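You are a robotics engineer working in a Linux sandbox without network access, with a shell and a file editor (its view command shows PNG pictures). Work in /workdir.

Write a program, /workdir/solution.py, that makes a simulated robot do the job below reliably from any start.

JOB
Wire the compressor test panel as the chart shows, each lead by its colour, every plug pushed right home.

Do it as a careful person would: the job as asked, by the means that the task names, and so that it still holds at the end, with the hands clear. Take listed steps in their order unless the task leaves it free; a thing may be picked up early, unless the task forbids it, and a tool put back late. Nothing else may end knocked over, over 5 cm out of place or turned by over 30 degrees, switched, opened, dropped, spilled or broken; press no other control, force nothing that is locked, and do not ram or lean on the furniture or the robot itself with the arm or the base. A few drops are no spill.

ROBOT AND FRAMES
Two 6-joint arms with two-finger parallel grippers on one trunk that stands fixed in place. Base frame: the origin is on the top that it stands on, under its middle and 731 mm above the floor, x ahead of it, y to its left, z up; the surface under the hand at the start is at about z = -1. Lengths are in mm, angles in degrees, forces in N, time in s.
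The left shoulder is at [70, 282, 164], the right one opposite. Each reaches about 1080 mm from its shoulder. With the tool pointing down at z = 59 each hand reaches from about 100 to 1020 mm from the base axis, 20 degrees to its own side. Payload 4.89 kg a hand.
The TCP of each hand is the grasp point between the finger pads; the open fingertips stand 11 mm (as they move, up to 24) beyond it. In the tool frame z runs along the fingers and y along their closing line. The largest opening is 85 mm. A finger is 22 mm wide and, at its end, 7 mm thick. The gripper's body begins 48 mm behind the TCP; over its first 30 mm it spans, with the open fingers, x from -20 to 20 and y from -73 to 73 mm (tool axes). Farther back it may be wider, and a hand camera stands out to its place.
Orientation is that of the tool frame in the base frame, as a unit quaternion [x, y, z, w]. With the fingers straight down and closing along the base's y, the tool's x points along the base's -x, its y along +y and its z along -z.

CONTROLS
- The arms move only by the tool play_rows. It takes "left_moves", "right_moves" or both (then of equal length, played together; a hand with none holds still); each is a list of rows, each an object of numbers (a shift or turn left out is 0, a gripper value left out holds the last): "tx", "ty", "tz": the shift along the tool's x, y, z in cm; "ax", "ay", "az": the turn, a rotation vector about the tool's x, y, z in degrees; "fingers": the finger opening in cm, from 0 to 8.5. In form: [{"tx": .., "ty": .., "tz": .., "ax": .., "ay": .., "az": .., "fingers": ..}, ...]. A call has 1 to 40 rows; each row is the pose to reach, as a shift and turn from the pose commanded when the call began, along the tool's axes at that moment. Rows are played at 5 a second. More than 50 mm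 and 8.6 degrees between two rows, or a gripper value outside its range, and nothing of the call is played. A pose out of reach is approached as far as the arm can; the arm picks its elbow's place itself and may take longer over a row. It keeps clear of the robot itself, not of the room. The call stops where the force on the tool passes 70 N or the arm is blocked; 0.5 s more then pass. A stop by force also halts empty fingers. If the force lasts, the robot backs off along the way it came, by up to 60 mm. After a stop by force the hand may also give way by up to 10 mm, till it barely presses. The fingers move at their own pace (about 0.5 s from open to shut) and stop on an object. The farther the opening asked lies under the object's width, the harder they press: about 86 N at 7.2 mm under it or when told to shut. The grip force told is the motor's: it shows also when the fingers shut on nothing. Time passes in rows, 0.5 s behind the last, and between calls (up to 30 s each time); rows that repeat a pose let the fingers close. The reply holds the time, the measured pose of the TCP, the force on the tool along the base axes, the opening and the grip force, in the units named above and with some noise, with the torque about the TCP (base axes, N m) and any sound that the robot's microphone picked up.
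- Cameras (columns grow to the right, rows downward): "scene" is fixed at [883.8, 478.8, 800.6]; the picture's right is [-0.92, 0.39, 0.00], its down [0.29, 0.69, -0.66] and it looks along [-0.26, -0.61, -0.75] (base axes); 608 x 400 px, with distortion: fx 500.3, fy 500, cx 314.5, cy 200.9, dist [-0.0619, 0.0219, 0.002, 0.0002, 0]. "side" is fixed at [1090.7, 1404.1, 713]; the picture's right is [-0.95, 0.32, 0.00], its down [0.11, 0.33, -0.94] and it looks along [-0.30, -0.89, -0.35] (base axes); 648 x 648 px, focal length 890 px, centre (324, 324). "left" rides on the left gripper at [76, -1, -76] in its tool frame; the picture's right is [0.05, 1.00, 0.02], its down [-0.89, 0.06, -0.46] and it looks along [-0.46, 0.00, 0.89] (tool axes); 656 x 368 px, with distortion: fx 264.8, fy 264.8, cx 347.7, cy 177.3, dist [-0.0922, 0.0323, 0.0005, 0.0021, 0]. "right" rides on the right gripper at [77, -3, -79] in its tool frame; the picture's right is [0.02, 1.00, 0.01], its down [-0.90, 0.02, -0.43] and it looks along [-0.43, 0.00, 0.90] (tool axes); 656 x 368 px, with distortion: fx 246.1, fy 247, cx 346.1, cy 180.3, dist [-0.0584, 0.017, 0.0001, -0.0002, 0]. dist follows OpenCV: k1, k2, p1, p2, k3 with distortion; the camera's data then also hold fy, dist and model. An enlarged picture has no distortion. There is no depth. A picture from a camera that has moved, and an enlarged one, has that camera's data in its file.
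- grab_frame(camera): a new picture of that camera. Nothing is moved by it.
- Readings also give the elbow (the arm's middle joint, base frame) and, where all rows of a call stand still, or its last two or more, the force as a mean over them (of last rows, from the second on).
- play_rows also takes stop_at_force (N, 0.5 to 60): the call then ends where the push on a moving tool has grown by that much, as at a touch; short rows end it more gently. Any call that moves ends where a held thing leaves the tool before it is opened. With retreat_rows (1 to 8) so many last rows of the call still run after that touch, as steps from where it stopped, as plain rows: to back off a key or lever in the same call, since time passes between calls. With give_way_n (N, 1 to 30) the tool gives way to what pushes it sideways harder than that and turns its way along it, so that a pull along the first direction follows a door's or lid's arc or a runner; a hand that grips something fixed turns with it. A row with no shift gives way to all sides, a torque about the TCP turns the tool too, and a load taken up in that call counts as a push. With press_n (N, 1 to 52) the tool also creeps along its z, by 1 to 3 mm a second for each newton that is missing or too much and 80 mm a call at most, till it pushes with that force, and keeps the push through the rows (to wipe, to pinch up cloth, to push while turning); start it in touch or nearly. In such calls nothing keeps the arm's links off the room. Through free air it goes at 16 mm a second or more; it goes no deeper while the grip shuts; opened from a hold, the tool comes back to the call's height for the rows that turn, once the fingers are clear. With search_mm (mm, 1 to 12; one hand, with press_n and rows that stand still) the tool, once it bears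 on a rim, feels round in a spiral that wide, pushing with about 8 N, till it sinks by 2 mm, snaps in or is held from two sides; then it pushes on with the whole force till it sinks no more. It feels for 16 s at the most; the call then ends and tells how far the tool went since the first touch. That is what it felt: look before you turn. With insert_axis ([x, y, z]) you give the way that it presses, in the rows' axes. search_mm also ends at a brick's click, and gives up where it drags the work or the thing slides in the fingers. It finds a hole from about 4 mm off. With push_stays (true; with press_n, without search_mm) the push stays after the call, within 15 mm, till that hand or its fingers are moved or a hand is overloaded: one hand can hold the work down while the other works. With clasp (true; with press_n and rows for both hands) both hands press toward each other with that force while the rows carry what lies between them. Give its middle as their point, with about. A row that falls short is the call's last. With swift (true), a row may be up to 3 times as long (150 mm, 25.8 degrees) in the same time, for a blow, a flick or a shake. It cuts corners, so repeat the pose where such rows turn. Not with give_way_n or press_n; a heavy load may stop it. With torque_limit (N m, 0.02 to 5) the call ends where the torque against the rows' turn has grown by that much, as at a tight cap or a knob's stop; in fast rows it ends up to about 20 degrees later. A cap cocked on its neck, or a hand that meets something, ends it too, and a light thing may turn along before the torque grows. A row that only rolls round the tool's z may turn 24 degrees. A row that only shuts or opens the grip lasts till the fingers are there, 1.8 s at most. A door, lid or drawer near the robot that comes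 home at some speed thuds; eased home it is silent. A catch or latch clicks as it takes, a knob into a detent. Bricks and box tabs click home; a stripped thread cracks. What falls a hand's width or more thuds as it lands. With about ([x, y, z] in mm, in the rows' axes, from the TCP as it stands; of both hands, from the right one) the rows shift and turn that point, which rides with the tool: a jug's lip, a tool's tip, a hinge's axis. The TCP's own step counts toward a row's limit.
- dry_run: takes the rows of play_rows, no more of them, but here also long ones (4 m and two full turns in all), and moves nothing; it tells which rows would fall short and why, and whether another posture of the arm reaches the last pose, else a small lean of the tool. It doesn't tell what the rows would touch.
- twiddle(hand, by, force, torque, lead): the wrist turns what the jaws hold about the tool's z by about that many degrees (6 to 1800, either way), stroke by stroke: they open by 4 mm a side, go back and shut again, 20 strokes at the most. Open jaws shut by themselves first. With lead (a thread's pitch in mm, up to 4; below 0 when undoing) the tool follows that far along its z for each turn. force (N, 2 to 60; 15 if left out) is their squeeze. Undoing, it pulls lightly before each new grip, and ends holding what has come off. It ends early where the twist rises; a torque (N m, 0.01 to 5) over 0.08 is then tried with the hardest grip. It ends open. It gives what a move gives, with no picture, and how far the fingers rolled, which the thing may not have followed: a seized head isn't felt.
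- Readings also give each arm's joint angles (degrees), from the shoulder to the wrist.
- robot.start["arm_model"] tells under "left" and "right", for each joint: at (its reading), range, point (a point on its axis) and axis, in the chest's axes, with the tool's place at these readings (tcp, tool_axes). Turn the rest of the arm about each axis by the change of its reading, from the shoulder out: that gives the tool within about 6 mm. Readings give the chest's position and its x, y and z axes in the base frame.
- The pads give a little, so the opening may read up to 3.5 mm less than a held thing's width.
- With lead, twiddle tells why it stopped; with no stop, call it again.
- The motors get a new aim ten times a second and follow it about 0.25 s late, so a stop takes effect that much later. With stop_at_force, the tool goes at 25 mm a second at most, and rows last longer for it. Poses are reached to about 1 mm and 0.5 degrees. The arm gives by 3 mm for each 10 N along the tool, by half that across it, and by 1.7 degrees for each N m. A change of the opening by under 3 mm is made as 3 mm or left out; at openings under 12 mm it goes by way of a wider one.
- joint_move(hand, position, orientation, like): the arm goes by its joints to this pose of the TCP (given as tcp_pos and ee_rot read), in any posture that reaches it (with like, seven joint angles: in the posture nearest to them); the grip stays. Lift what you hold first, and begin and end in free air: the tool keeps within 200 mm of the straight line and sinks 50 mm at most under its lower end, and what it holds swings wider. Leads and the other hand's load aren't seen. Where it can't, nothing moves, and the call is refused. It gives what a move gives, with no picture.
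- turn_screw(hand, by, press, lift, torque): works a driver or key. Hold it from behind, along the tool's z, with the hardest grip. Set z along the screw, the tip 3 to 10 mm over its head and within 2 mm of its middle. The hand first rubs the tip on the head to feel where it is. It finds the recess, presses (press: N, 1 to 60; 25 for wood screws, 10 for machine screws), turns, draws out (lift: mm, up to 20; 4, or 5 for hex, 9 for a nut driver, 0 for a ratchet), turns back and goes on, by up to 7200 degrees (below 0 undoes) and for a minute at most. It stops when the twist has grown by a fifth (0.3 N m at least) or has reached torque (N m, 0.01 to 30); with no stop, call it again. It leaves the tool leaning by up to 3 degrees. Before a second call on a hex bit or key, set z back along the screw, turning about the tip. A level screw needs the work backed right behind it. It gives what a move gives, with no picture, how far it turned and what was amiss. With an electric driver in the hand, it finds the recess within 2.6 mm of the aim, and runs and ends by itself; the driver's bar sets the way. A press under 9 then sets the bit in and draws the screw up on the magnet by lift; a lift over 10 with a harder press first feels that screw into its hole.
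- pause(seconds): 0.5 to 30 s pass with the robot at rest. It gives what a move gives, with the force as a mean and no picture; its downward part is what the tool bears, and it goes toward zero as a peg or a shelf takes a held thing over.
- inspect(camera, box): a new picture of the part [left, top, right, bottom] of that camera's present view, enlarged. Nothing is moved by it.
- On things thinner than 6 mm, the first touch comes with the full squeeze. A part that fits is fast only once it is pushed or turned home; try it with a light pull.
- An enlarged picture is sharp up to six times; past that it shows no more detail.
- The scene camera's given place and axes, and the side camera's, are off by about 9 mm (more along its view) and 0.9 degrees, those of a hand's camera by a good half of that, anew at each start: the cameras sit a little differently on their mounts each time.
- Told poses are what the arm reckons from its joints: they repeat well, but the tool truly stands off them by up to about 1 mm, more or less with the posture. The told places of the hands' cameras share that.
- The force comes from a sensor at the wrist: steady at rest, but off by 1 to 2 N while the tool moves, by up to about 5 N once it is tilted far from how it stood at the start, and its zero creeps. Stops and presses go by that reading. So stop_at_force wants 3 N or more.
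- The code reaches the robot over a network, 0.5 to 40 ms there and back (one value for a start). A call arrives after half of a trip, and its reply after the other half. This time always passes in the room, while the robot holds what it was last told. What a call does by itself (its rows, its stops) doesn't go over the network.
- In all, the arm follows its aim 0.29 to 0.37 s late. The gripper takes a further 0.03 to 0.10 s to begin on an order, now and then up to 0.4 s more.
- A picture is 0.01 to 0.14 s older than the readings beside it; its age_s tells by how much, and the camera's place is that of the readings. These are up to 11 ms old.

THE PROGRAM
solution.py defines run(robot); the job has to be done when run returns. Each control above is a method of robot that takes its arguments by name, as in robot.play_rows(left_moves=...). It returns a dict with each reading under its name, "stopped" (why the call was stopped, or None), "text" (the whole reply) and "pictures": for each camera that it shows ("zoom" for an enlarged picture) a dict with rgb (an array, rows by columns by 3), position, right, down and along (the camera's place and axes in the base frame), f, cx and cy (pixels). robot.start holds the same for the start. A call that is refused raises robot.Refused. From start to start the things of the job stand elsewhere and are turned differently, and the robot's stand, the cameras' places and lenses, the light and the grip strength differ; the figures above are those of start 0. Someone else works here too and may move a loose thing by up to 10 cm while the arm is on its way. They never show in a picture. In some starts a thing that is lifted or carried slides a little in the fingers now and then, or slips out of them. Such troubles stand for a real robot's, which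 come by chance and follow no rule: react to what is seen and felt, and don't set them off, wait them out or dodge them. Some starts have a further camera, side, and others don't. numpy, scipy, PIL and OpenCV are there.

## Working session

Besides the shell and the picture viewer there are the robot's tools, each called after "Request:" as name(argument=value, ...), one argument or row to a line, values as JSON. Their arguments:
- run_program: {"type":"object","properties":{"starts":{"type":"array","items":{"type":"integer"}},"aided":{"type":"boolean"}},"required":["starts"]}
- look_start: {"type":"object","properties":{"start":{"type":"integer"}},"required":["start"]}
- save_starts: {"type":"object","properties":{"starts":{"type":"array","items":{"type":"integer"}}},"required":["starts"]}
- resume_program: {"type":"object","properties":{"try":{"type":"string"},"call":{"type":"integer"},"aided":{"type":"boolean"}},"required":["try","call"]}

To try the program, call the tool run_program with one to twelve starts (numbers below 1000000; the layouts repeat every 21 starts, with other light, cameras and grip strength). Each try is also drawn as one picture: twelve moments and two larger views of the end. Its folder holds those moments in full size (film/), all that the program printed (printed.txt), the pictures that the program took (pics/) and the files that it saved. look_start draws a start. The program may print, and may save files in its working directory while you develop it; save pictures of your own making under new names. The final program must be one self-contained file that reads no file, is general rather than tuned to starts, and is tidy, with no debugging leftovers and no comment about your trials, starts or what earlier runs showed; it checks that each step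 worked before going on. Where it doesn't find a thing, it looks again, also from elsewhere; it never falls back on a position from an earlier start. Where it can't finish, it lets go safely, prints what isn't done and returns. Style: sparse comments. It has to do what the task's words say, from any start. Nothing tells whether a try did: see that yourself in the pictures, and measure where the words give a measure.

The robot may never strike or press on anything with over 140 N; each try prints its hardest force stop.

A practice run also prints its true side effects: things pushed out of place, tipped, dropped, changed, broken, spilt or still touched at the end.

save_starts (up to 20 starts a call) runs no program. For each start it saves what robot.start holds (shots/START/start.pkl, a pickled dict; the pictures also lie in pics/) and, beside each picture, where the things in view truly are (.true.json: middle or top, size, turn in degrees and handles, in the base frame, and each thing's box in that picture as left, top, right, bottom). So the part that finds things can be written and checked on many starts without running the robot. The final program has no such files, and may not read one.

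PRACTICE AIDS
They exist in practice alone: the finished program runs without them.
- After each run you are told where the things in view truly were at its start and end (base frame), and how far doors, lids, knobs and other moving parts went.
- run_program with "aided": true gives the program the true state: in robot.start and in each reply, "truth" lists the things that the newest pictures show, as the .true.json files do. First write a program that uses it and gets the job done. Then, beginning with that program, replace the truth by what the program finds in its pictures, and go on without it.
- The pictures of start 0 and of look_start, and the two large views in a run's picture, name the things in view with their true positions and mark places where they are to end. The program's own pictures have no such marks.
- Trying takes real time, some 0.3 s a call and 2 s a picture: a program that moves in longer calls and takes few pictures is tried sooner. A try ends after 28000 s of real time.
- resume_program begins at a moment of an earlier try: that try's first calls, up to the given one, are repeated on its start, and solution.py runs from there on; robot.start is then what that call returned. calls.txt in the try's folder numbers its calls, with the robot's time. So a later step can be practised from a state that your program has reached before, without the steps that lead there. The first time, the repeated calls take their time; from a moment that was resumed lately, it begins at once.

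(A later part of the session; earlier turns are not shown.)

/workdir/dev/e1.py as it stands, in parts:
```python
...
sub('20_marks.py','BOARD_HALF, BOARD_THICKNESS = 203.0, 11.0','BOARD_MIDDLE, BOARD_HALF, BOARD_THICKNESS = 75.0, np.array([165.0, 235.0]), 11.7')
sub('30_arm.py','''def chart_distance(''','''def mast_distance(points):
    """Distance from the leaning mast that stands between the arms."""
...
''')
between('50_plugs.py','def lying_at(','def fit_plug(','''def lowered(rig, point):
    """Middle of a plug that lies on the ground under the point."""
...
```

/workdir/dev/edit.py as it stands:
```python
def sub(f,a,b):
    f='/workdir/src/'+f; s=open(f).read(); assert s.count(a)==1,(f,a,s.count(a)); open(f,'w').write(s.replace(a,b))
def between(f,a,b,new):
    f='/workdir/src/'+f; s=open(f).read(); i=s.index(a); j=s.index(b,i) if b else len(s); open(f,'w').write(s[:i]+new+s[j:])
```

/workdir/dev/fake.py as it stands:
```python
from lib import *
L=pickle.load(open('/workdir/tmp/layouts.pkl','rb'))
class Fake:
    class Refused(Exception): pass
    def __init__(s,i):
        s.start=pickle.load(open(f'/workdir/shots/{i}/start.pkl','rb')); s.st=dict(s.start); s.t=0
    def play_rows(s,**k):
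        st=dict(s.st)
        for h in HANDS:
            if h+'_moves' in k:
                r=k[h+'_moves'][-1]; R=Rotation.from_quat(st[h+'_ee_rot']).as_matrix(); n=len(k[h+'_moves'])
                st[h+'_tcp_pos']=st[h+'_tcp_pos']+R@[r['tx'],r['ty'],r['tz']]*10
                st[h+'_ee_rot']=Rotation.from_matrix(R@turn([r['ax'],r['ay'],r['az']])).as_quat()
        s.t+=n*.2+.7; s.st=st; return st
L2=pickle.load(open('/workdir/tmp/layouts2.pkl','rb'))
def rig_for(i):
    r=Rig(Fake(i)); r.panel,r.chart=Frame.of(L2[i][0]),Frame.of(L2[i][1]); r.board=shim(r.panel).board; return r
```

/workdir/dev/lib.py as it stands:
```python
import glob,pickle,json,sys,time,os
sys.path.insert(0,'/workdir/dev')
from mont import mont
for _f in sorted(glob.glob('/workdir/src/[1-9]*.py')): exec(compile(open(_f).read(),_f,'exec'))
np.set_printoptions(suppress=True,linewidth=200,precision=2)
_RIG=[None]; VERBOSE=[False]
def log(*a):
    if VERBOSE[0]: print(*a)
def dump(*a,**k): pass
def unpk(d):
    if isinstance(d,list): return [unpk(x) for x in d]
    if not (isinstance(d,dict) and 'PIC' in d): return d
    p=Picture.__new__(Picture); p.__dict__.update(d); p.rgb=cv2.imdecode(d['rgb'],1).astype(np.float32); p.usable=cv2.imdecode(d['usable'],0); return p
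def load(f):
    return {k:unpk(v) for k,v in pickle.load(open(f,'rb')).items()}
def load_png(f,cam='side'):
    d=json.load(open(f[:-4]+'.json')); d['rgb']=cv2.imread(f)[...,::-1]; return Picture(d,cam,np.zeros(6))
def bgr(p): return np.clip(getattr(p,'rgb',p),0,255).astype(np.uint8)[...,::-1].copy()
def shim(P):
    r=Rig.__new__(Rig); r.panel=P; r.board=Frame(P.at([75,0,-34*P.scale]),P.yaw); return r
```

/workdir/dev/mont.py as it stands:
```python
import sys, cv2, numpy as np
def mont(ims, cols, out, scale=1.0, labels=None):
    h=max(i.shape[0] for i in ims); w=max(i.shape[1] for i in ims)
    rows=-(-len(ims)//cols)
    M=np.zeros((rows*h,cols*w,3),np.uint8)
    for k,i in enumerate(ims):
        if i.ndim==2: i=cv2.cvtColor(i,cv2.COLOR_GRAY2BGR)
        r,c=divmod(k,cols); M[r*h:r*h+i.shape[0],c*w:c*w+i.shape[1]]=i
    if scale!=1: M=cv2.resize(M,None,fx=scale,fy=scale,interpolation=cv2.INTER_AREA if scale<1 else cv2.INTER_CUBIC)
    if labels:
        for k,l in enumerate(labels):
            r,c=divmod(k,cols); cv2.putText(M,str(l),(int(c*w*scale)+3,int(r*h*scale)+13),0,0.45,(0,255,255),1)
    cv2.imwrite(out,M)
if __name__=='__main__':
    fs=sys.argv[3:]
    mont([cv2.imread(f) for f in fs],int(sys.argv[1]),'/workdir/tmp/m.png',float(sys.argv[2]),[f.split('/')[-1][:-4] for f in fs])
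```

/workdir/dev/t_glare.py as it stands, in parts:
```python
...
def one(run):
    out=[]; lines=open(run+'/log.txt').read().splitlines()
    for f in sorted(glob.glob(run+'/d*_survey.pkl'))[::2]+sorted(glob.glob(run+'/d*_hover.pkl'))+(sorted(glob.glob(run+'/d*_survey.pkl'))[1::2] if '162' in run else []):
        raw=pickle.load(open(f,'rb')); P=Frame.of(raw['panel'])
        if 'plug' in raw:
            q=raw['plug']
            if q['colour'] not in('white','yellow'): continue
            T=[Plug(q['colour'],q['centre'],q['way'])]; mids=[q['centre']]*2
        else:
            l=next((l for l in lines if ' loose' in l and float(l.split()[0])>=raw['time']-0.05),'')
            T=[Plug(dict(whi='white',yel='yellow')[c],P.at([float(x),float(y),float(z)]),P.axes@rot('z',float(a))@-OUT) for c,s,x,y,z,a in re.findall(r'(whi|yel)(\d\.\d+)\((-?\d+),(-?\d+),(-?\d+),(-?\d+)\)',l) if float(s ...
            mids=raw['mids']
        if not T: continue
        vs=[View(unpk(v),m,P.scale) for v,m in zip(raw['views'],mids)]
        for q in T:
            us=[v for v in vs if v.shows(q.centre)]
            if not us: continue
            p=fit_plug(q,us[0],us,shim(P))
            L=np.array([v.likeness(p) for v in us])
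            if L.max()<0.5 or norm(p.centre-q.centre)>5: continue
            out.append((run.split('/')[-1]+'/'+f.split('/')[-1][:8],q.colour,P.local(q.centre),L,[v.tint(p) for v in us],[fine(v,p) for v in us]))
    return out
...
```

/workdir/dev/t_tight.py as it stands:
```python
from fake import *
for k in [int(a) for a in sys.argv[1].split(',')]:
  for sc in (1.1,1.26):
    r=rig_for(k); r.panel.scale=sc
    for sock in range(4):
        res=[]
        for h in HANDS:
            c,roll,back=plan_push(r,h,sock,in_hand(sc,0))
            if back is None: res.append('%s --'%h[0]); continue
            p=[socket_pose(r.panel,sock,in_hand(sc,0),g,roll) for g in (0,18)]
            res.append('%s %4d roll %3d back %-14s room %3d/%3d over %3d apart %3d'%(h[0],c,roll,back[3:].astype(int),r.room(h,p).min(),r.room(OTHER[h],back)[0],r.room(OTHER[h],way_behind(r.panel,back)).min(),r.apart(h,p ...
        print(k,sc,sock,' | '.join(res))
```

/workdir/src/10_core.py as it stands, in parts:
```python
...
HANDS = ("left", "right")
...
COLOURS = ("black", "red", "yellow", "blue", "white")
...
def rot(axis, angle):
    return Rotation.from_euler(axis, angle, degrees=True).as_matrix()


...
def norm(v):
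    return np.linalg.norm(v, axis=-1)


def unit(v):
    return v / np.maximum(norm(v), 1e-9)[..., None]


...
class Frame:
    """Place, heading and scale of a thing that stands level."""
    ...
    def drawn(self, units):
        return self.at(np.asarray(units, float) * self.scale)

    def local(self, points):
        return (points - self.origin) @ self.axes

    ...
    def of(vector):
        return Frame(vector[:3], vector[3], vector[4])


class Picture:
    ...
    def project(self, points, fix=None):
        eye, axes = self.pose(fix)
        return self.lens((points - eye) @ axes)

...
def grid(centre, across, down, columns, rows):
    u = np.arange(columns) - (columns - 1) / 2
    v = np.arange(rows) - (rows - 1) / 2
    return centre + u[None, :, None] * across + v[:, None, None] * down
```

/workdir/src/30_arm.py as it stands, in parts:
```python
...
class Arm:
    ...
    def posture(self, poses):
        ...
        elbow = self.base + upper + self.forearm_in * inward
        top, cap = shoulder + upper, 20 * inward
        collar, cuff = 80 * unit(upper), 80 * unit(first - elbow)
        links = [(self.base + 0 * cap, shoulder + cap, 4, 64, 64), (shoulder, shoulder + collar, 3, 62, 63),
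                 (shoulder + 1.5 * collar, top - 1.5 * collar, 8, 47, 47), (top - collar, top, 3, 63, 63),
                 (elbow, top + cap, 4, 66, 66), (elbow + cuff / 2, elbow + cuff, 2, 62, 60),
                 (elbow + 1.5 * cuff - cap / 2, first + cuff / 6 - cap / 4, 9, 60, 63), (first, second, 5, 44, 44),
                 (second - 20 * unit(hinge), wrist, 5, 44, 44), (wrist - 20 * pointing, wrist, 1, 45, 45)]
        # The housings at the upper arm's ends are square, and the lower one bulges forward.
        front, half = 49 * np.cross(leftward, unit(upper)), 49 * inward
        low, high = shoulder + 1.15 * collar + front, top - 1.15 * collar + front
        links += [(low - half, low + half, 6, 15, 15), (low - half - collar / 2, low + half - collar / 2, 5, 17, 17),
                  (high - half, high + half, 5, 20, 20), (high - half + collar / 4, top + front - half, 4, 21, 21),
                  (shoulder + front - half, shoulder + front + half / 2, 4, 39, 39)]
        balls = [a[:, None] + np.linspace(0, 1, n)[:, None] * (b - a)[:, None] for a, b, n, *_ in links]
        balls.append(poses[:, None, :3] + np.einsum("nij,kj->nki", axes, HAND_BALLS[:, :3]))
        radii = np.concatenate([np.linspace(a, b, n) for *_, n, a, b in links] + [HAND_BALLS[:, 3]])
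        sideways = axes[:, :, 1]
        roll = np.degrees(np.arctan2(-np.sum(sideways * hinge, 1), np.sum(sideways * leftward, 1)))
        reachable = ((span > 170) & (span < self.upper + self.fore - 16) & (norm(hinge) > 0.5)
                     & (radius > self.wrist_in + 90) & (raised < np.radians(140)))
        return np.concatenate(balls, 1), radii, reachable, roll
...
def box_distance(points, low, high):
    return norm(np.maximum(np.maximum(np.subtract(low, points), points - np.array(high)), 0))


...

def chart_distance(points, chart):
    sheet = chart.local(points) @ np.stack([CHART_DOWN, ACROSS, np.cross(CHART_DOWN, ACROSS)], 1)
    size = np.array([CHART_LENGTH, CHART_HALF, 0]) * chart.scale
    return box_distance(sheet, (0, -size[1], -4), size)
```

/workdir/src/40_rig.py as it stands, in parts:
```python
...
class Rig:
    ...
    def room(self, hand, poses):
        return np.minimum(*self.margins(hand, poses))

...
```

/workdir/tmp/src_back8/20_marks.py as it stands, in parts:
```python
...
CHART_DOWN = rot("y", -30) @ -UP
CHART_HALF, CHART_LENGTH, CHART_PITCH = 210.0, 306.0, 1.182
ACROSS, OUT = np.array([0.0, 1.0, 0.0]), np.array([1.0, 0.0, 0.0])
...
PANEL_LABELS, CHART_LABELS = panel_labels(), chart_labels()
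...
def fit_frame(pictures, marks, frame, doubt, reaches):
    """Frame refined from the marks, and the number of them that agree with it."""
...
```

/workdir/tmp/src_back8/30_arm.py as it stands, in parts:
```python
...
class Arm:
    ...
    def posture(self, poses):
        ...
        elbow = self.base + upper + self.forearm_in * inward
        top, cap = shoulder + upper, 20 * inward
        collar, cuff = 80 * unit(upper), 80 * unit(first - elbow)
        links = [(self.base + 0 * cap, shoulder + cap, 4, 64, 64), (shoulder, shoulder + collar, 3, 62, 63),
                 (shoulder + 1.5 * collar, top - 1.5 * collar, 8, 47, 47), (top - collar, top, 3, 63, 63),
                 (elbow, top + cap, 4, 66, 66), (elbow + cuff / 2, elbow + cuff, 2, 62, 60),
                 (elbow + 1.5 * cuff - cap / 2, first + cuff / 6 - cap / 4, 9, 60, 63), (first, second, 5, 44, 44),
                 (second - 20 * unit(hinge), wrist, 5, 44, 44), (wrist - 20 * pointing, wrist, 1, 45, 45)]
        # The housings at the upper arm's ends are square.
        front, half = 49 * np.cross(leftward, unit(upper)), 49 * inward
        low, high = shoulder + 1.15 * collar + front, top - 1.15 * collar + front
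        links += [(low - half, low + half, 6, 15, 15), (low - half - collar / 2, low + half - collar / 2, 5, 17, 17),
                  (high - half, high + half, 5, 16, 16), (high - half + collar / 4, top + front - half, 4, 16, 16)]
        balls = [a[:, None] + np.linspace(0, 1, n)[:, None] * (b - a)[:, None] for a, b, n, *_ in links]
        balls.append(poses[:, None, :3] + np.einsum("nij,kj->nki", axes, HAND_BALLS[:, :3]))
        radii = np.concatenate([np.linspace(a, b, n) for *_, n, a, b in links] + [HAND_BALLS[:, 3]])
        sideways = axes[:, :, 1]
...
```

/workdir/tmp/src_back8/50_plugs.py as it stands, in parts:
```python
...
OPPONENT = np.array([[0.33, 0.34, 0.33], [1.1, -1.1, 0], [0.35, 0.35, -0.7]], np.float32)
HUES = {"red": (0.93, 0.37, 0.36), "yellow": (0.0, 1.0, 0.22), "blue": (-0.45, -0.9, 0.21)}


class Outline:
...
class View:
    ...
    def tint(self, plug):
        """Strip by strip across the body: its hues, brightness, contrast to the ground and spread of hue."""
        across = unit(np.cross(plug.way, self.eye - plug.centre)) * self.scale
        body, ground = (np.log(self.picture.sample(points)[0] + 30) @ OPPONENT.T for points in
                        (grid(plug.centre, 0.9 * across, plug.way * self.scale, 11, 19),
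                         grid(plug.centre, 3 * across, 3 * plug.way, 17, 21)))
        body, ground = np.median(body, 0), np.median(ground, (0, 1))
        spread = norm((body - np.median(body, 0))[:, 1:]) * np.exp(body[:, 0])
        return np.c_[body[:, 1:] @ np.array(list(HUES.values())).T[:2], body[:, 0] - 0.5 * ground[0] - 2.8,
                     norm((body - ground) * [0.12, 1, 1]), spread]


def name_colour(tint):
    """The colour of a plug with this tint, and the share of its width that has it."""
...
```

View /workdir/tmp/m.png

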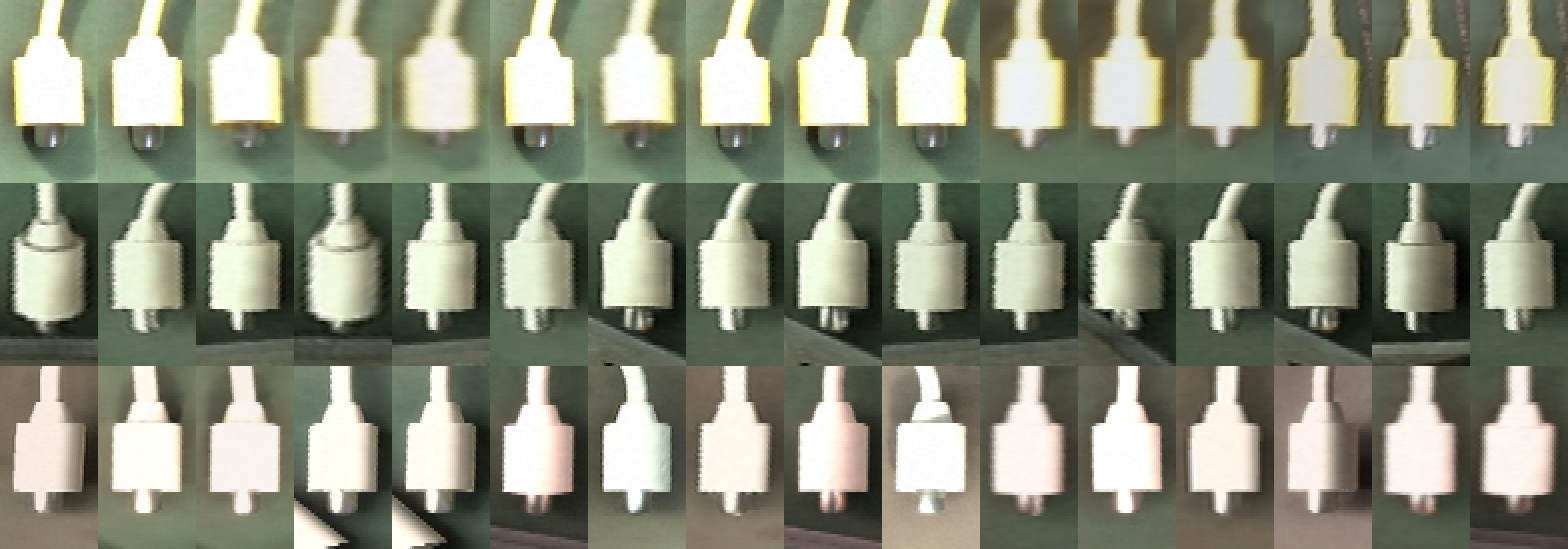

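```bash
cd /workdir/dev && cat > t_glare3.py <<'EOF'
from lib import *
R=pickle.load(open('/workdir/tmp/glare.pkl','rb'))
rows=[]
for name,c,at,L,T,F in R:
    if '162' in name and norm(at[:2]-[126,45])<15: c='yellow'
    X=[]
    for l,t,f in zip(L,T,F):
        g=np.log(f.astype(float)+30)@OPPONENT.T
        body=np.median(g[21:40],0)
        y=body[:,2]; ground=np.median(g[:, [0,1,47,48],2]); core=np.median(y[9:40])
        sm=np.convolve(y,[.5,.5],'valid')
        y2=y-0.3*np.abs(body[:,1]); y3=y-0.6*np.abs(body[:,1])
        X.append(dict(old=np.sort(t[:,1]+0.2*np.minimum(t[:,3],0))[-2:].mean(),rim=y[6:43].max(),rim6=y[6:43:2].max(),rim7=y[7:42].max(),a=y[6:43].max()-.5*core,b=y[6:43].max()-.5*(core+ground),c=y[6:43].max()-max(core,ground),
            both=(y[6:24].max()+y[25:43].max())/2,both_a=(y[6:24].max()+y[25:43].max())/2-.3*core, pure=y2[6:43].max(),pure3=y3[6:43].max(),both3=(y3[6:24].max()+y3[25:43].max())/2,both36=(y3[6:24:2].max()+y3[26:43:2].max())/2,low3=min(y3[6:24].max(),y3[25:43].max())))
    rows.append((c,name,L,X))
for k in rows[0][3][0]:
    print('%-7s'%k,end='')
    for mode in (0,1):
        V={c:np.sort([v for r in rows if r[0]==c for v in ([x[k] for x,l in zip(r[3],r[2]) if l>.45] if mode==0 else [np.average([x[k] for x in r[3]],0,r[2]**4)])]) for c in ('yellow','white')}
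        print('| yel',(V['yellow'][[0,1,2,5,10]]*100).round().astype(int),'whi',(V['white'][[-1,-2,-3,-6,-11,-50]]*100).round().astype(int),end='')
    print()
EOF
python t_glare3.py
```

```text
old    | yel [10 11 11 13 20] whi [11 11 11 11 10  8]| yel [12 12 13 32 37] whi [10  9  9  8  8  7]
rim    | yel [20 20 25 29 30] whi [17 15 15 15 14 11]| yel [24 31 32 40 47] whi [16 14 13 12 11 10]
rim6   | yel [20 20 25 29 30] whi [17 15 15 15 14 11]| yel [24 29 30 40 45] whi [16 14 13 12 11 10]
rim7   | yel [17 18 23 27 30] whi [14 14 13 13 13 10]| yel [21 29 30 40 47] whi [13 11 11 10 10  9]
a      | yel [19 19 25 27 27] whi [15 14 13 12 12 10]| yel [23 31 31 32 33] whi [14 13 11 11 11  8]
b      | yel [13 13 20 25 25] whi [9 9 9 8 7 6]| yel [18 26 27 30 32] whi [9 8 8 7 6 5]
c      | yel [5 6 6 7 8] whi [9 9 7 7 6 5]| yel [11 12 12 12 13] whi [9 6 6 5 5 3]
both   | yel [18 19 20 24 26] whi [13 13 13 12 12 10]| yel [20 26 26 30 34] whi [13 13 11 10 10  8]
both_a | yel [17 19 20 23 26] whi [13 12 12 11 10  8]| yel [20 26 26 30 31] whi [12 12 10 10  9  7]
pure   | yel [20 20 25 28 29] whi [15 14 14 13 13 10]| yel [24 30 31 38 44] whi [13 12 12 10 10  8]
pure3  | yel [19 19 25 27 28] whi [14 14 13 13 12 10]| yel [23 30 30 35 39] whi [12 12 11 10  9  7]
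both3  | yel [17 18 19 21 24] whi [11 11 11 10 10  7]| yel [19 25 25 27 30] whi [10  9  8  8  7  5]
both36 | yel [17 18 19 21 24] whi [11 11 10 10 10  7]| yel [19 24 24 27 30] whi [10  9  8  7  7  5]
low3   | yel [-3 -2 -1  1  2] whi [9 9 9 9 8 6]| yel [ 3  4  6  8 10] whi [8 8 8 6 6 4]
```

```bash
cd /workdir/dev && cat > t_glare3.py <<'EOF'
from lib import *
R=pickle.load(open('/workdir/tmp/glare.pkl','rb'))
rows=[]
for name,c,at,L,T,F in R:
    if '162' in name and norm(at[:2]-[126,45])<15: c='yellow'
    X=[]
    for l,t,f in zip(L,T,F):
        g=np.log(f.astype(float)+30)@OPPONENT.T
        body=np.median(g[21:40],0); body=np.array([np.interp(np.arange(6,42.1,1.5),range(49),b) for b in body.T]).T
        ground=np.median(g[:, [0,1,47,48]],(0,1)); core=np.median(body[2:-2:2],0)
        d=body-(core+ground)/2; y=d[:,2]; y3=y-0.3*np.abs(d[:,1])
        S=lambda y:np.array([y[:12].max(),y[13:].max()])
        X.append(dict(old=np.sort(t[:,1]+0.2*np.minimum(t[:,3],0))[-2:].mean(),low=S(y).min(),low3=S(y3).min(),mean=S(y).mean(),mean3=S(y3).mean(),clip=np.minimum(S(y),.14).mean(),clip3=np.minimum(S(y3),.13).mean()))
    rows.append((c,name,L,X))
for k in rows[0][3][0]:
    print('%-7s'%k,end='')
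    for mode in (0,1):
        av=lambda r,k:np.average([x[k] for x in r[3]],0,r[2]**4)
        V={c:np.sort([v for r in rows if r[0]==c for v in ([x[k] for x,l in zip(r[3],r[2]) if l>.45 and x['old']<.26] if mode==0 else [av(r,k)]*int(av(r,'old')<.26))]) for c in ('yellow','white')}
        print('| yel',(V['yellow'][:12]*100).round().astype(int),'whi',(V['white'][[-1,-2,-3,-6,-11,-50]]*100).round().astype(int),end='')
    print()
EOF
python t_glare3.py
```

```text
old    | yel [10 11 11 12 12 13 13 13 15 15 20 20] whi [11 11 11 11 10  8]| yel [12 12 13 14] whi [10  9  9  8  8  7]
low    | yel [ 8  9 10 10 11 11 11 11 12 12 12 12] whi [5 5 5 5 4 3]| yel [11 16 16 17] whi [5 5 4 4 3 2]
low3   | yel [ 7  8  9  9  9  9 10 10 10 11 11 11] whi [4 4 3 3 3 2]| yel [ 9 15 15 15] whi [4 3 3 3 2 1]
mean   | yel [11 12 15 17 20 20 21 21 21 21 22 22] whi [7 6 6 5 5 4]| yel [14 20 21 22] whi [6 6 6 5 4 3]
mean3  | yel [10 11 14 15 18 18 19 19 19 19 20 20] whi [5 5 4 4 4 3]| yel [13 19 19 20] whi [4 4 4 4 3 2]
clip   | yel [11 11 12 12 12 12 12 13 13 13 13 13] whi [7 6 6 5 5 4]| yel [12 14 14 14] whi [6 6 6 5 4 3]
clip3  | yel [10 10 11 11 11 11 11 11 12 12 12 12] whi [5 5 4 4 4 3]| yel [11 13 13 13] whi [4 4 4 4 3 2]
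```

```bash
cd /workdir/dev && python - <<'EOF'
from edit import *
sub('50_plugs.py','''                        (grid(plug.centre, 0.9 * across, plug.way * self.scale, 11, 19),
                         grid(plug.centre, 3 * across, 3 * plug.way, 17, 21)))
        body, ground = np.median(body, 0), np.median(ground, (0, 1))
        spread = norm((body - np.median(body, 0))[:, 1:]) * np.exp(body[:, 0])
        return np.c_[body[:, 1:] @ np.array(list(HUES.values())).T[:2], body[:, 0] - 0.5 * ground[0] - 2.8,
                     norm((body - ground) * [0.12, 1, 1]), spread]
''','''                        (grid(plug.centre, 0.45 * across, plug.way * self.scale, 25, 19),
                         grid(plug.centre, 3 * across, 3 * plug.way, 17, 21)))
        strips, ground = np.median(body, 0), np.median(ground, (0, 1))
        body = strips[2:-2:2]
        core, hues = np.median(body, 0), body[:, 1:] @ np.array(list(HUES.values())).T[:2]
        if core[0] > BURNT_OUT and norm(core[1:]) < 0.13:
            # Glare leaves a yellow plug white but for a thin fringe on both sides.
            fringe = min(strips[:12, 2].max(), strips[13:, 2].max()) - (core[2] + ground[2]) / 2
            hues[[0, -1], 1] = np.maximum(hues[[0, -1], 1], 2.8 * fringe)
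        spread = norm((body - core)[:, 1:]) * np.exp(body[:, 0])
        return np.c_[hues, body[:, 0] - 0.5 * ground[0] - 2.8, norm((body - ground) * [0.12, 1, 1]), spread]
''')
sub('50_plugs.py','''"blue": (-0.45, -0.9, 0.21)}
''','''"blue": (-0.45, -0.9, 0.21)}
BURNT_OUT = 5.45
''')
EOF
cp ../tmp/glare.pkl ../tmp/glare0.pkl; python t_glare.py; python - <<'EOF'
from lib import *
R=pickle.load(open('/workdir/tmp/glare.pkl','rb'))
V={'yellow':[],'white':[]}; W={'yellow':[],'white':[]}
for name,c,at,L,T,F in R:
    if '162' in name and norm(at[:2]-[126,45])<15: c='yellow'
    s=lambda t:round(float(np.sort(t[:,1]+0.2*np.minimum(t[:,3],0))[-2:].mean()),2)
    t=np.average(T,0,L**4); V[c].append((s(t),name,name_colour(t)[0])); W[c]+=[(s(t),name) for t,l in zip(T,L) if l>.45]
print(sorted(V['yellow'])[:6],sorted(V['white'])[-6:],sorted(W['yellow'])[:6],sorted(W['white'])[-6:],sep='\n')
EOF
```

```text
78 1938
[(0.33, '046_start162/d027_sur', 'yellow'), (0.38, '038_start87/d010_sur', 'yellow'), (0.38, '039_start112/d006_sur', 'yellow'), (0.4, '037_start70/d006_sur', 'yellow'), (0.4, '039_start112/d012_sur', 'yellow'), (0.4, '043_start137/d022_sur', 'yellow')]
[(0.11, '035_start59/d034_hov', 'white'), (0.12, '042_start124/d003_hov', 'white'), (0.13, '039_start101/d003_hov', 'white'), (0.13, '039_start117/d040_hov', 'white'), (0.14, '041_start119/d010_hov', 'white'), (0.14, '042_start127/d003_hov', 'white')]
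[(0.27, '043_start136/d018_sur'), (0.28, '039_start101/d006_sur'), (0.29, '046_start162/d027_sur'), (0.32, '046_start162/d027_sur'), (0.34, '042_start128/d012_sur'), (0.34, '043_start137/d022_sur')]
[(0.13, '042_start127/d003_hov'), (0.14, '039_start101/d003_hov'), (0.14, '039_start117/d040_hov'), (0.14, '041_start119/d010_hov'), (0.14, '041_start119/d010_hov'), (0.15, '042_start127/d003_hov')]
```

```bash
cd /workdir/dev && sed -e "s/if q\['colour'\] not in('white','yellow'): continue/pass/" -e "s/dict(whi='white',yel='yellow')/dict(whi='white',yel='yellow',red='red',blu='blue',bla='black')/" -e "s/(whi|yel)/(whi|yel|red|blu|bla)/" -e "s/glare.pkl/glare_all.pkl/" -e "s/>0.68/>0.62/" t_glare.py > t_glare_all.py && python t_glare_all.py && cat > t_glare4.py <<'EOF'
from lib import *
R=pickle.load(open('/workdir/tmp/glare_all.pkl','rb'))
V={c:[] for c in COLOURS}
for name,c,at,L,T,F in R:
    if '162' in name and norm(at[:2]-[126,45])<15: c='yellow'
    t=np.average(T,0,L**4)
    st=np.sort(t[:,:3]+0.2*np.minimum(t[:,3:4],0),0)[-2:].mean(0)
    V[c].append((np.r_[st,np.median(t[:,3])],name[9:],F[L.argmax()]))
ims=[]
for c in COLOURS:
    print(c,len(V[c])); row=[]
    for k,n in enumerate(('red','yellow','blue','bright')):
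        s=1 if n==c or (n,c)==('bright','white') else -1
        if c in HUES and n!=c:
            if n!='bright':
                o=list(HUES).index(c); rs=sorted(V[c],key=lambda r:r[0][o]-r[0][k]); print('   over',n,[(round(float(r[0][o]-r[0][k]),2),r[1]) for r in rs[:3]])
            continue
        rs=sorted(V[c],key=lambda r:s*r[0][k]); print('  ',n,[(round(float(r[0][k]),2),r[1]) for r in rs[:4]]); ims+=[r[2] for r in rs[:4]]
cv2.imwrite('/workdir/tmp/m.png',cv2.resize(np.vstack([np.hstack((ims+ims[:4])[k:k+16]) for k in (0,16,32)])[...,::-1],None,fx=2,fy=3,interpolation=cv2.INTER_NEAREST))
EOF
python t_glare4.py
```

```text
78 4147
black 569
   red [(0.18, '119/d003_hov'), (0.16, '119/d031_hov'), (0.16, '119/d018_sur'), (0.16, '119/d030_sur')]
   yellow [(0.09, '101/d013_hov'), (0.08, '101/d006_sur'), (0.08, '101/d012_sur'), (0.08, '119/d003_hov')]
   blue [(0.13, '113/d003_hov'), (0.12, '87/d035_hov'), (0.12, '87/d003_hov'), (0.11, '58/d014_hov')]
   bright [(-0.29, '109/d002_sur'), (-0.3, '112/d013_hov'), (-0.31, '181/d013_sur'), (-0.32, '127/d002_sur')]
red 647
   red [(0.63, '128/d018_sur'), (0.65, '128/d024_sur'), (0.65, '162/d004_sur'), (0.66, '128/d006_sur')]
   over yellow [(0.41, '102/d006_sur'), (0.41, '102/d002_sur'), (0.42, '102/d012_sur')]
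   over blue [(0.74, '162/d004_sur'), (0.74, '102/d002_sur'), (0.76, '128/d018_sur')]
yellow 884
   over red [(0.14, '119/d005_hov'), (0.15, '119/d012_sur'), (0.15, '119/d006_sur')]
   yellow [(0.33, '162/d027_sur'), (0.38, '112/d006_sur'), (0.38, '87/d010_sur'), (0.4, '112/d012_sur')]
   over blue [(0.33, '162/d027_sur'), (0.37, '112/d006_sur'), (0.39, '112/d012_sur')]
blue 982
   over red [(0.49, '109/d025_hov'), (0.5, '109/d006_sur'), (0.5, '109/d018_sur')]
   over yellow [(0.39, '162/d031_sur'), (0.44, '109/d006_sur'), (0.44, '137/d022_sur')]
   blue [(0.34, '162/d031_sur'), (0.39, '162/d027_sur'), (0.39, '162/d031_sur'), (0.43, '109/d006_sur')]
white 1065
   red [(0.18, '119/d007_hov'), (0.17, '100/d034_hov'), (0.16, '100/d031_hov'), (0.15, '119/d010_hov')]
   yellow [(0.16, '20/d041_sur'), (0.14, '119/d010_hov'), (0.14, '127/d003_hov'), (0.13, '101/d003_hov')]
   blue [(0.08, '120/d025_sur'), (0.08, '120/d002_sur'), (0.08, '120/d025_sur'), (0.08, '120/d002_sur')]
   bright [(0.11, '78/d030_sur'), (0.12, '78/d034_hov'), (0.13, '78/d030_sur'), (0.13, '109/d031_hov')]
```

View /workdir/tmp/m.png

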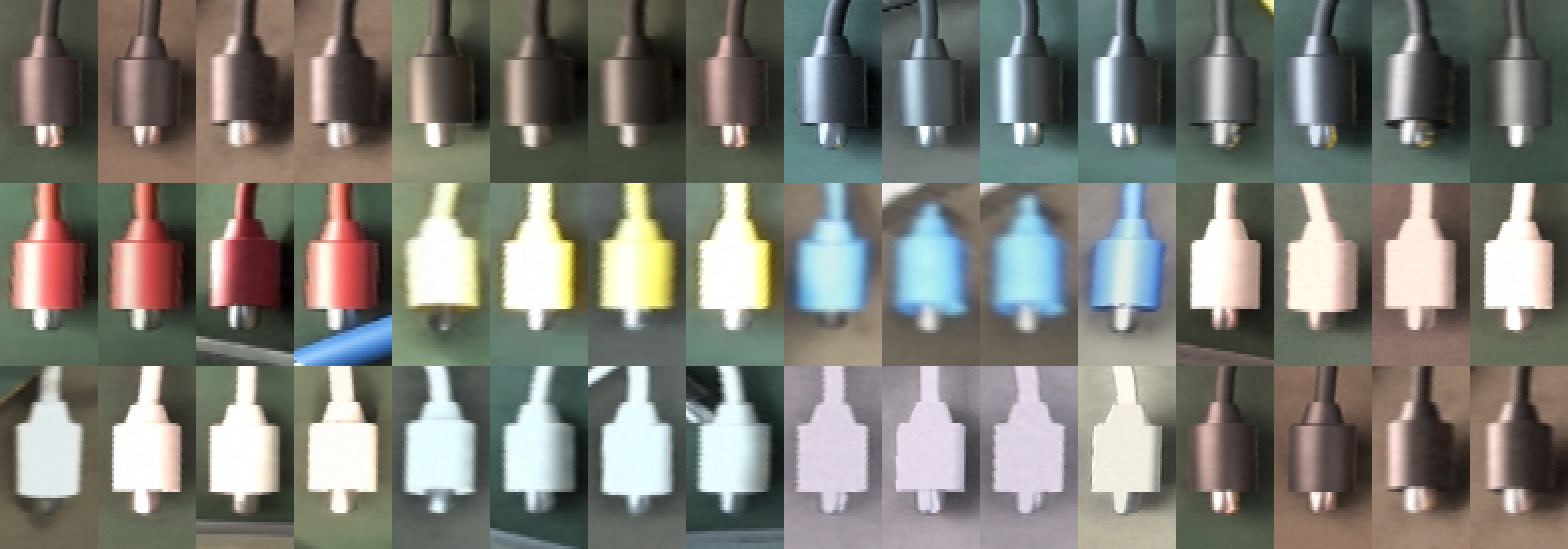

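```bash
cd /workdir/dev && python - <<'EOF'
from edit import *
sub('50_plugs.py','BURNT_OUT = 5.45','BURNT_OUT = 5.35')
sub('50_plugs.py','(core[2] + ground[2]) / 2','0.4 * core[2] - 0.6 * ground[2]')
sub('50_plugs.py','2.8 * fringe','3 * fringe')
EOF
python t_glare_all.py && python t_glare4.py | grep -E "^[a-z]|  yellow"; cd .. && python - <<'EOF'
import cv2,numpy as np,glob
a=cv2.imread('runs/046_start162/film.png'); print(a.shape)
b=cv2.resize(a[615:795,860:1140],None,fx=3,fy=3,interpolation=cv2.INTER_CUBIC)
c=cv2.resize(cv2.imread('shots/4/pics/000_side.png')[230:410,470:648],None,fx=3,fy=3,interpolation=cv2.INTER_CUBIC)
ends=[cv2.resize(cv2.imread(f)[600:1000,640:1280],(458,286)) for f in sorted(glob.glob('runs/046*/film.png'))]
top=np.hstack([b,c]); print(top.shape)
cv2.imwrite('tmp/m.png',np.vstack([top,np.hstack(ends[:3]),np.hstack(ends[3:])]))
EOF
```

```text
78 4147
black 569
   yellow [(0.09, '101/d013_hov'), (0.08, '101/d006_sur'), (0.08, '101/d012_sur'), (0.08, '119/d003_hov')]
red 647
yellow 884
   yellow [(0.33, '162/d027_sur'), (0.38, '112/d006_sur'), (0.38, '87/d010_sur'), (0.4, '112/d012_sur')]
blue 982
white 1065
   yellow [(0.13, '20/d041_sur'), (0.13, '117/d040_hov'), (0.13, '119/d010_hov'), (0.12, '127/d003_hov')]
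(1000, 1280, 3)
(540, 1374, 3)
```

View /workdir/tmp/m.png

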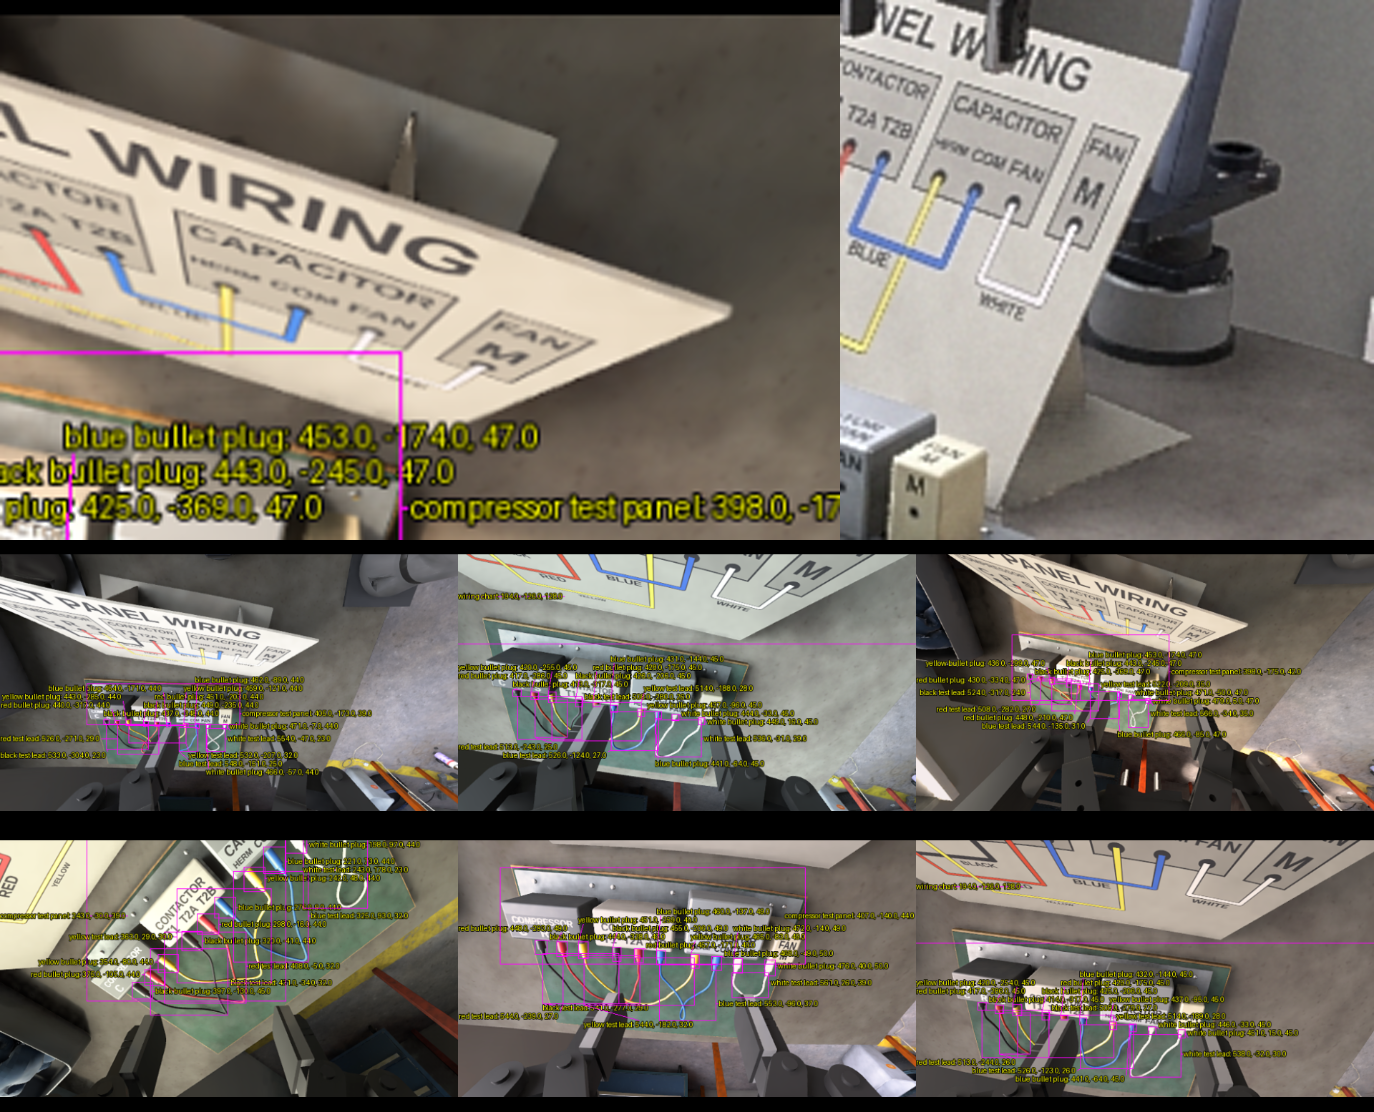

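```bash
cd /workdir/dev && cat > t_gusset.py <<'EOF'
from fake import *
best=[]
for s in range(41):
    if s==20 or s%21 not in L2: continue
    ch=Frame.of(L2[s%21][1])
    for cam in ('scene','side'):
        f=f'/workdir/shots/{s}/pics/000_{cam}.png'
        if not os.path.exists(f): continue
        p=load_png(f,cam); e=ch.local(p.told_eye); best.append((abs(np.degrees(np.arctan2(e[1],e[0])))-0.6*np.degrees(np.arcsin(unit(e)[2])),s,cam,p,ch,np.sign(e[1])))
best.sort(key=lambda b:-b[0]); ims=[]
for a,s,cam,p,ch,side in best:
    c=p.project(ch.drawn([40,side*160,-150]))
    if np.any(c<60) or np.any(c>p.size-60): continue
    fit,n=fit_frame([p],CHART_LABELS,ch,[30,30,30,2,.003],(35,12,6))
    if n<6: continue
    c=p.project(fit.drawn([40,side*160,-140])); k=300/ (p.focal[0]*200/norm(p.told_eye-ch.origin))
    M=np.array([[k,0,220-k*c[0]],[0,k,260-k*c[1]]]); im=cv2.warpAffine(bgr(p),M,(440,520),flags=cv2.INTER_CUBIC)
    im=(255*(im/255.)**.7).astype(np.uint8)
    for t in np.linspace(0,1,9):
        q=p.project(fit.drawn(np.array([-35,side*147,-262])*(1-t)+t*np.array([20,side*147,-42])))@M[:,:2].T+M[:,2]; cv2.circle(im,tuple(q.round().astype(int)),2,(0,0,255),-1)
    ims.append(im); print(a,s,cam,n)
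    if len(ims)==6: break
cv2.imwrite('/workdir/tmp/m.png',np.vstack([np.hstack(ims[:3]),np.hstack(ims[3:])]))
EOF
python t_gusset.py
```

```text
48.4673598086727 0 side 17
46.57372936727381 22 side 14
41.11226278217065 16 side 8
40.756978052266696 17 side 17
40.463036788480174 37 side 14
38.77801021521067 18 side 11
```

View /workdir/tmp/m.png

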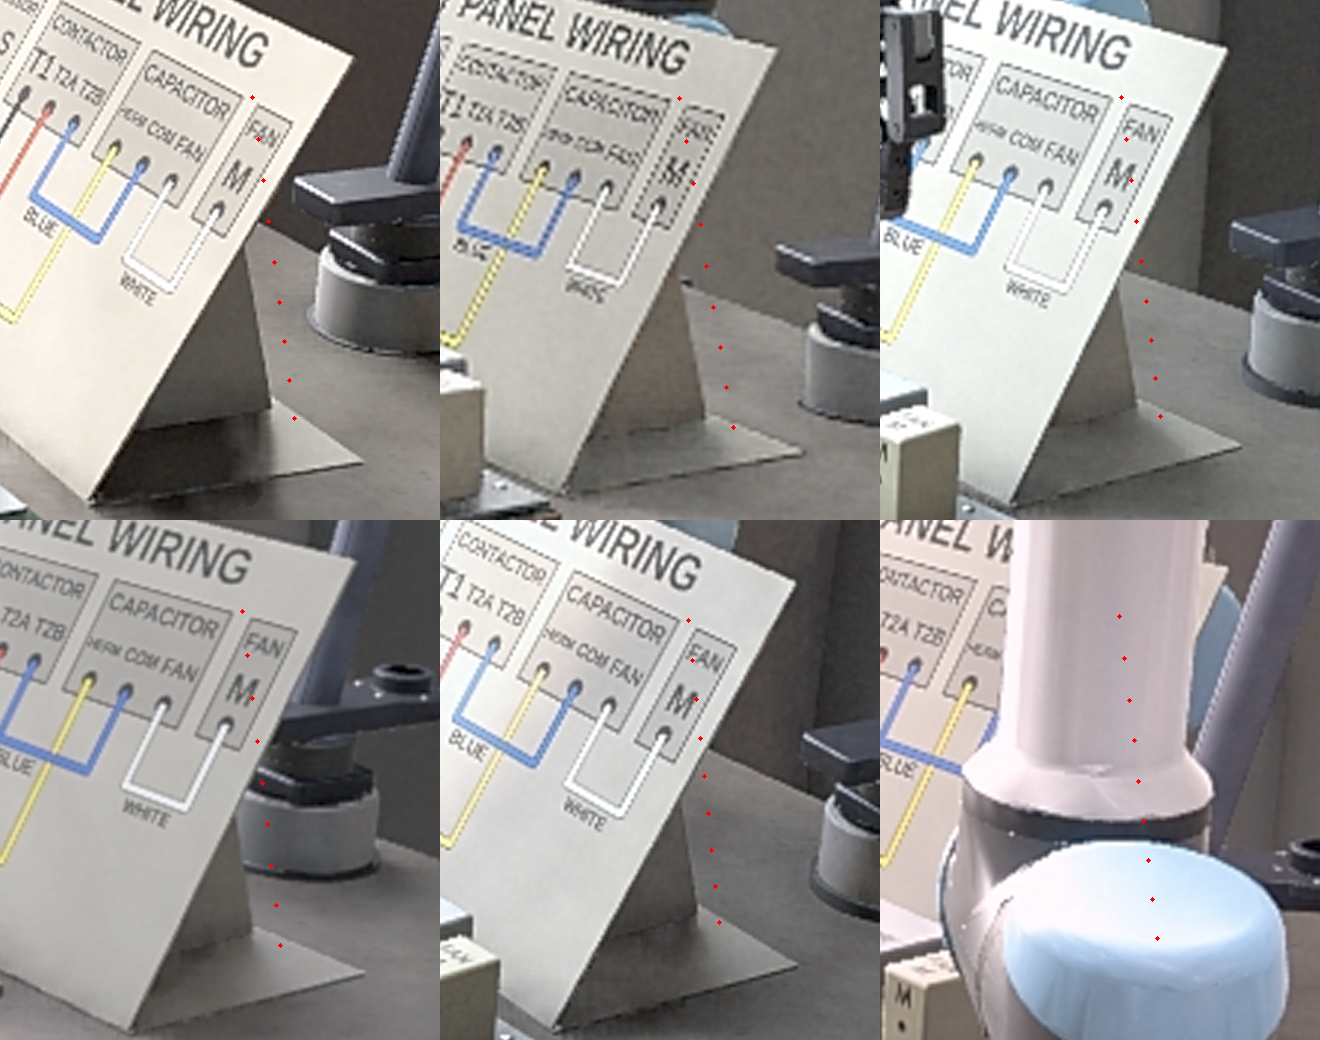

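```bash
cd /workdir/dev && python - <<'EOF'
from edit import *
sub('30_arm.py',"are square, and the lower one bulges forward.","are square.")
sub('30_arm.py',''', 4, 21, 21),
                  (shoulder + front - half, shoulder + front + half / 2, 4, 39, 39)]''',', 4, 21, 21)]')
between('30_arm.py','def chart_distance',None,'''def chart_distance(points, chart):
    """Distance from the chart's sheet and the two gussets that prop it up."""
    drawn = chart.local(points) / chart.scale
    drawn[..., 1] = np.abs(drawn[..., 1])
    sheet = drawn @ np.stack([CHART_DOWN, ACROSS, np.cross(CHART_DOWN, ACROSS)], 1)
    gusset = (drawn - [14, 126, -40]) @ rot("y", 15)
    return chart.scale * np.minimum(box_distance(sheet, (0, 0, -4), (CHART_LENGTH, CHART_HALF, 0)),
                                    box_distance(gusset, (0, -6, -230), (5, 6, 0)))
''')
EOF
python - <<'EOF'
from fake import *
r=rig_for(13); r.chart=Frame.of([140.78,-119.12,260.92,-7.95,0.996])
wait = np.array([320, -240, 190.84, 53.42, -0.92, -7.95]); over = np.array([347.09, -298.43, 127.61, 53.42, -0.92, -7.95])
for k in (0.5,.8,.9,1,1.2): print(k,r.room('right',wait+k*(over-wait)))
for k in range(20):
    r=rig_for(k); print(k,[int(r.room(h,r.aim[h])[0]) for h in HANDS],end=' ')
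EOF
python t_tight.py 13,15,12 | cut -c1-90
```

```text
0.5 [9.33]
0.8 [-1.45]
0.9 [-4.94]
1 [-8.37]
1.2 [-14.99]
0 [60, 48] 1 [94, 80] 2 [95, 82] 3 [93, 73] 4 [94, 25] 5 [113, 2] 6 [113, -5] 7 [57, 54] 8 [110, 18] 9 [91, 15] 10 [115, 59] 11 [90, 15] 12 [91, 28] 13 [107, -2] 14 [46, 98] 15 [107, 15] 16 [100, 87] 17 [67, 32] 18 [127, 5] 19 [90, 69] 13 1.1 0 l  607 roll  10 back [-36 -31 -12]  room  12/  8 over   4 apart   9 | r --
13 1.1 1 l  440 roll -40 back [-36 -10  -6]  room  89/ 12 over  11 apart  15 | r --
13 1.1 2 l  357 roll -40 back [53  0 -7]     room  93/ 12 over  11 apart  22 | r --
13 1.1 3 l  235 roll -40 back [53  9 -9]     room  97/ 18 over  18 apart  33 | r --
13 1.26 0 l  710 roll   0 back [-36 -31 -12]  room  31/  3 over   0 apart  13 | r --
13 1.26 1 l  462 roll -40 back [-36 -19   2]  room  88/ 14 over  15 apart  16 | r --
13 1.26 2 l  416 roll -40 back [ 23 -10  -6]  room  91/ 25 over  24 apart  16 | r --
13 1.26 3 l  259 roll -40 back [53  9 -9]     room  97/ 21 over  20 apart  26 | r --
15 1.1 0 l  481 roll   0 back [-38 -41  -9]  room  26/ 17 over  12 apart   9 | r --
15 1.1 1 l  428 roll -40 back [ 21 -12 -14]  room  88/ 15 over  12 apart  17 | r --
15 1.1 2 l  346 roll -40 back [ 21  -2 -15]  room  91/ 14 over  12 apart  18 | r --
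15 1.1 3 l  280 roll -40 back [51  8 -9]     room  96/ 10 over  11 apart  33 | r --
15 1.26 0 l  629 roll   0 back [-38 -32 -11]  room   4/ 14 over  10 apart  13 | r --
15 1.26 1 l  400 roll   0 back [-38 -32 -11]  room  34/ 17 over  12 apart  12 | r --
15 1.26 2 l  393 roll  10 back [-38 -32 -11]  room  28/ 16 over  12 apart   9 | r --
15 1.26 3 l  294 roll -40 back [51  8 -9]     room  96/  9 over  11 apart  34 | r --
12 1.1 0 l  408 roll   0 back [-36 -41 -11]  room  18/ 17 over  13 apart  13 | r --
12 1.1 1 l  352 roll -40 back [ 23  -1 -15]  room  83/  9 over  10 apart  11 | r --
12 1.1 2 l  342 roll -40 back [ 23  -1 -15]  room  92/ 17 over  13 apart  18 | r --
12 1.1 3 l  253 roll -40 back [53  9 -9]     room  97/ 14 over  16 apart  33 | r --
12 1.26 0 l  680 roll -10 back [ 53 -51 -10]  room  29/ 14 over  11 apart   9 | r --
12 1.26 1 l  399 roll   0 back [-36 -31 -12]  room  27/ 17 over  13 apart  13 | r --
12 1.26 2 l  315 roll  10 back [-36 -31 -12]  room  20/ 16 over  12 apart  14 | r --
12 1.26 3 l  265 roll -40 back [53  9 -9]     room  96/ 13 over  15 apart  34 | r --
```

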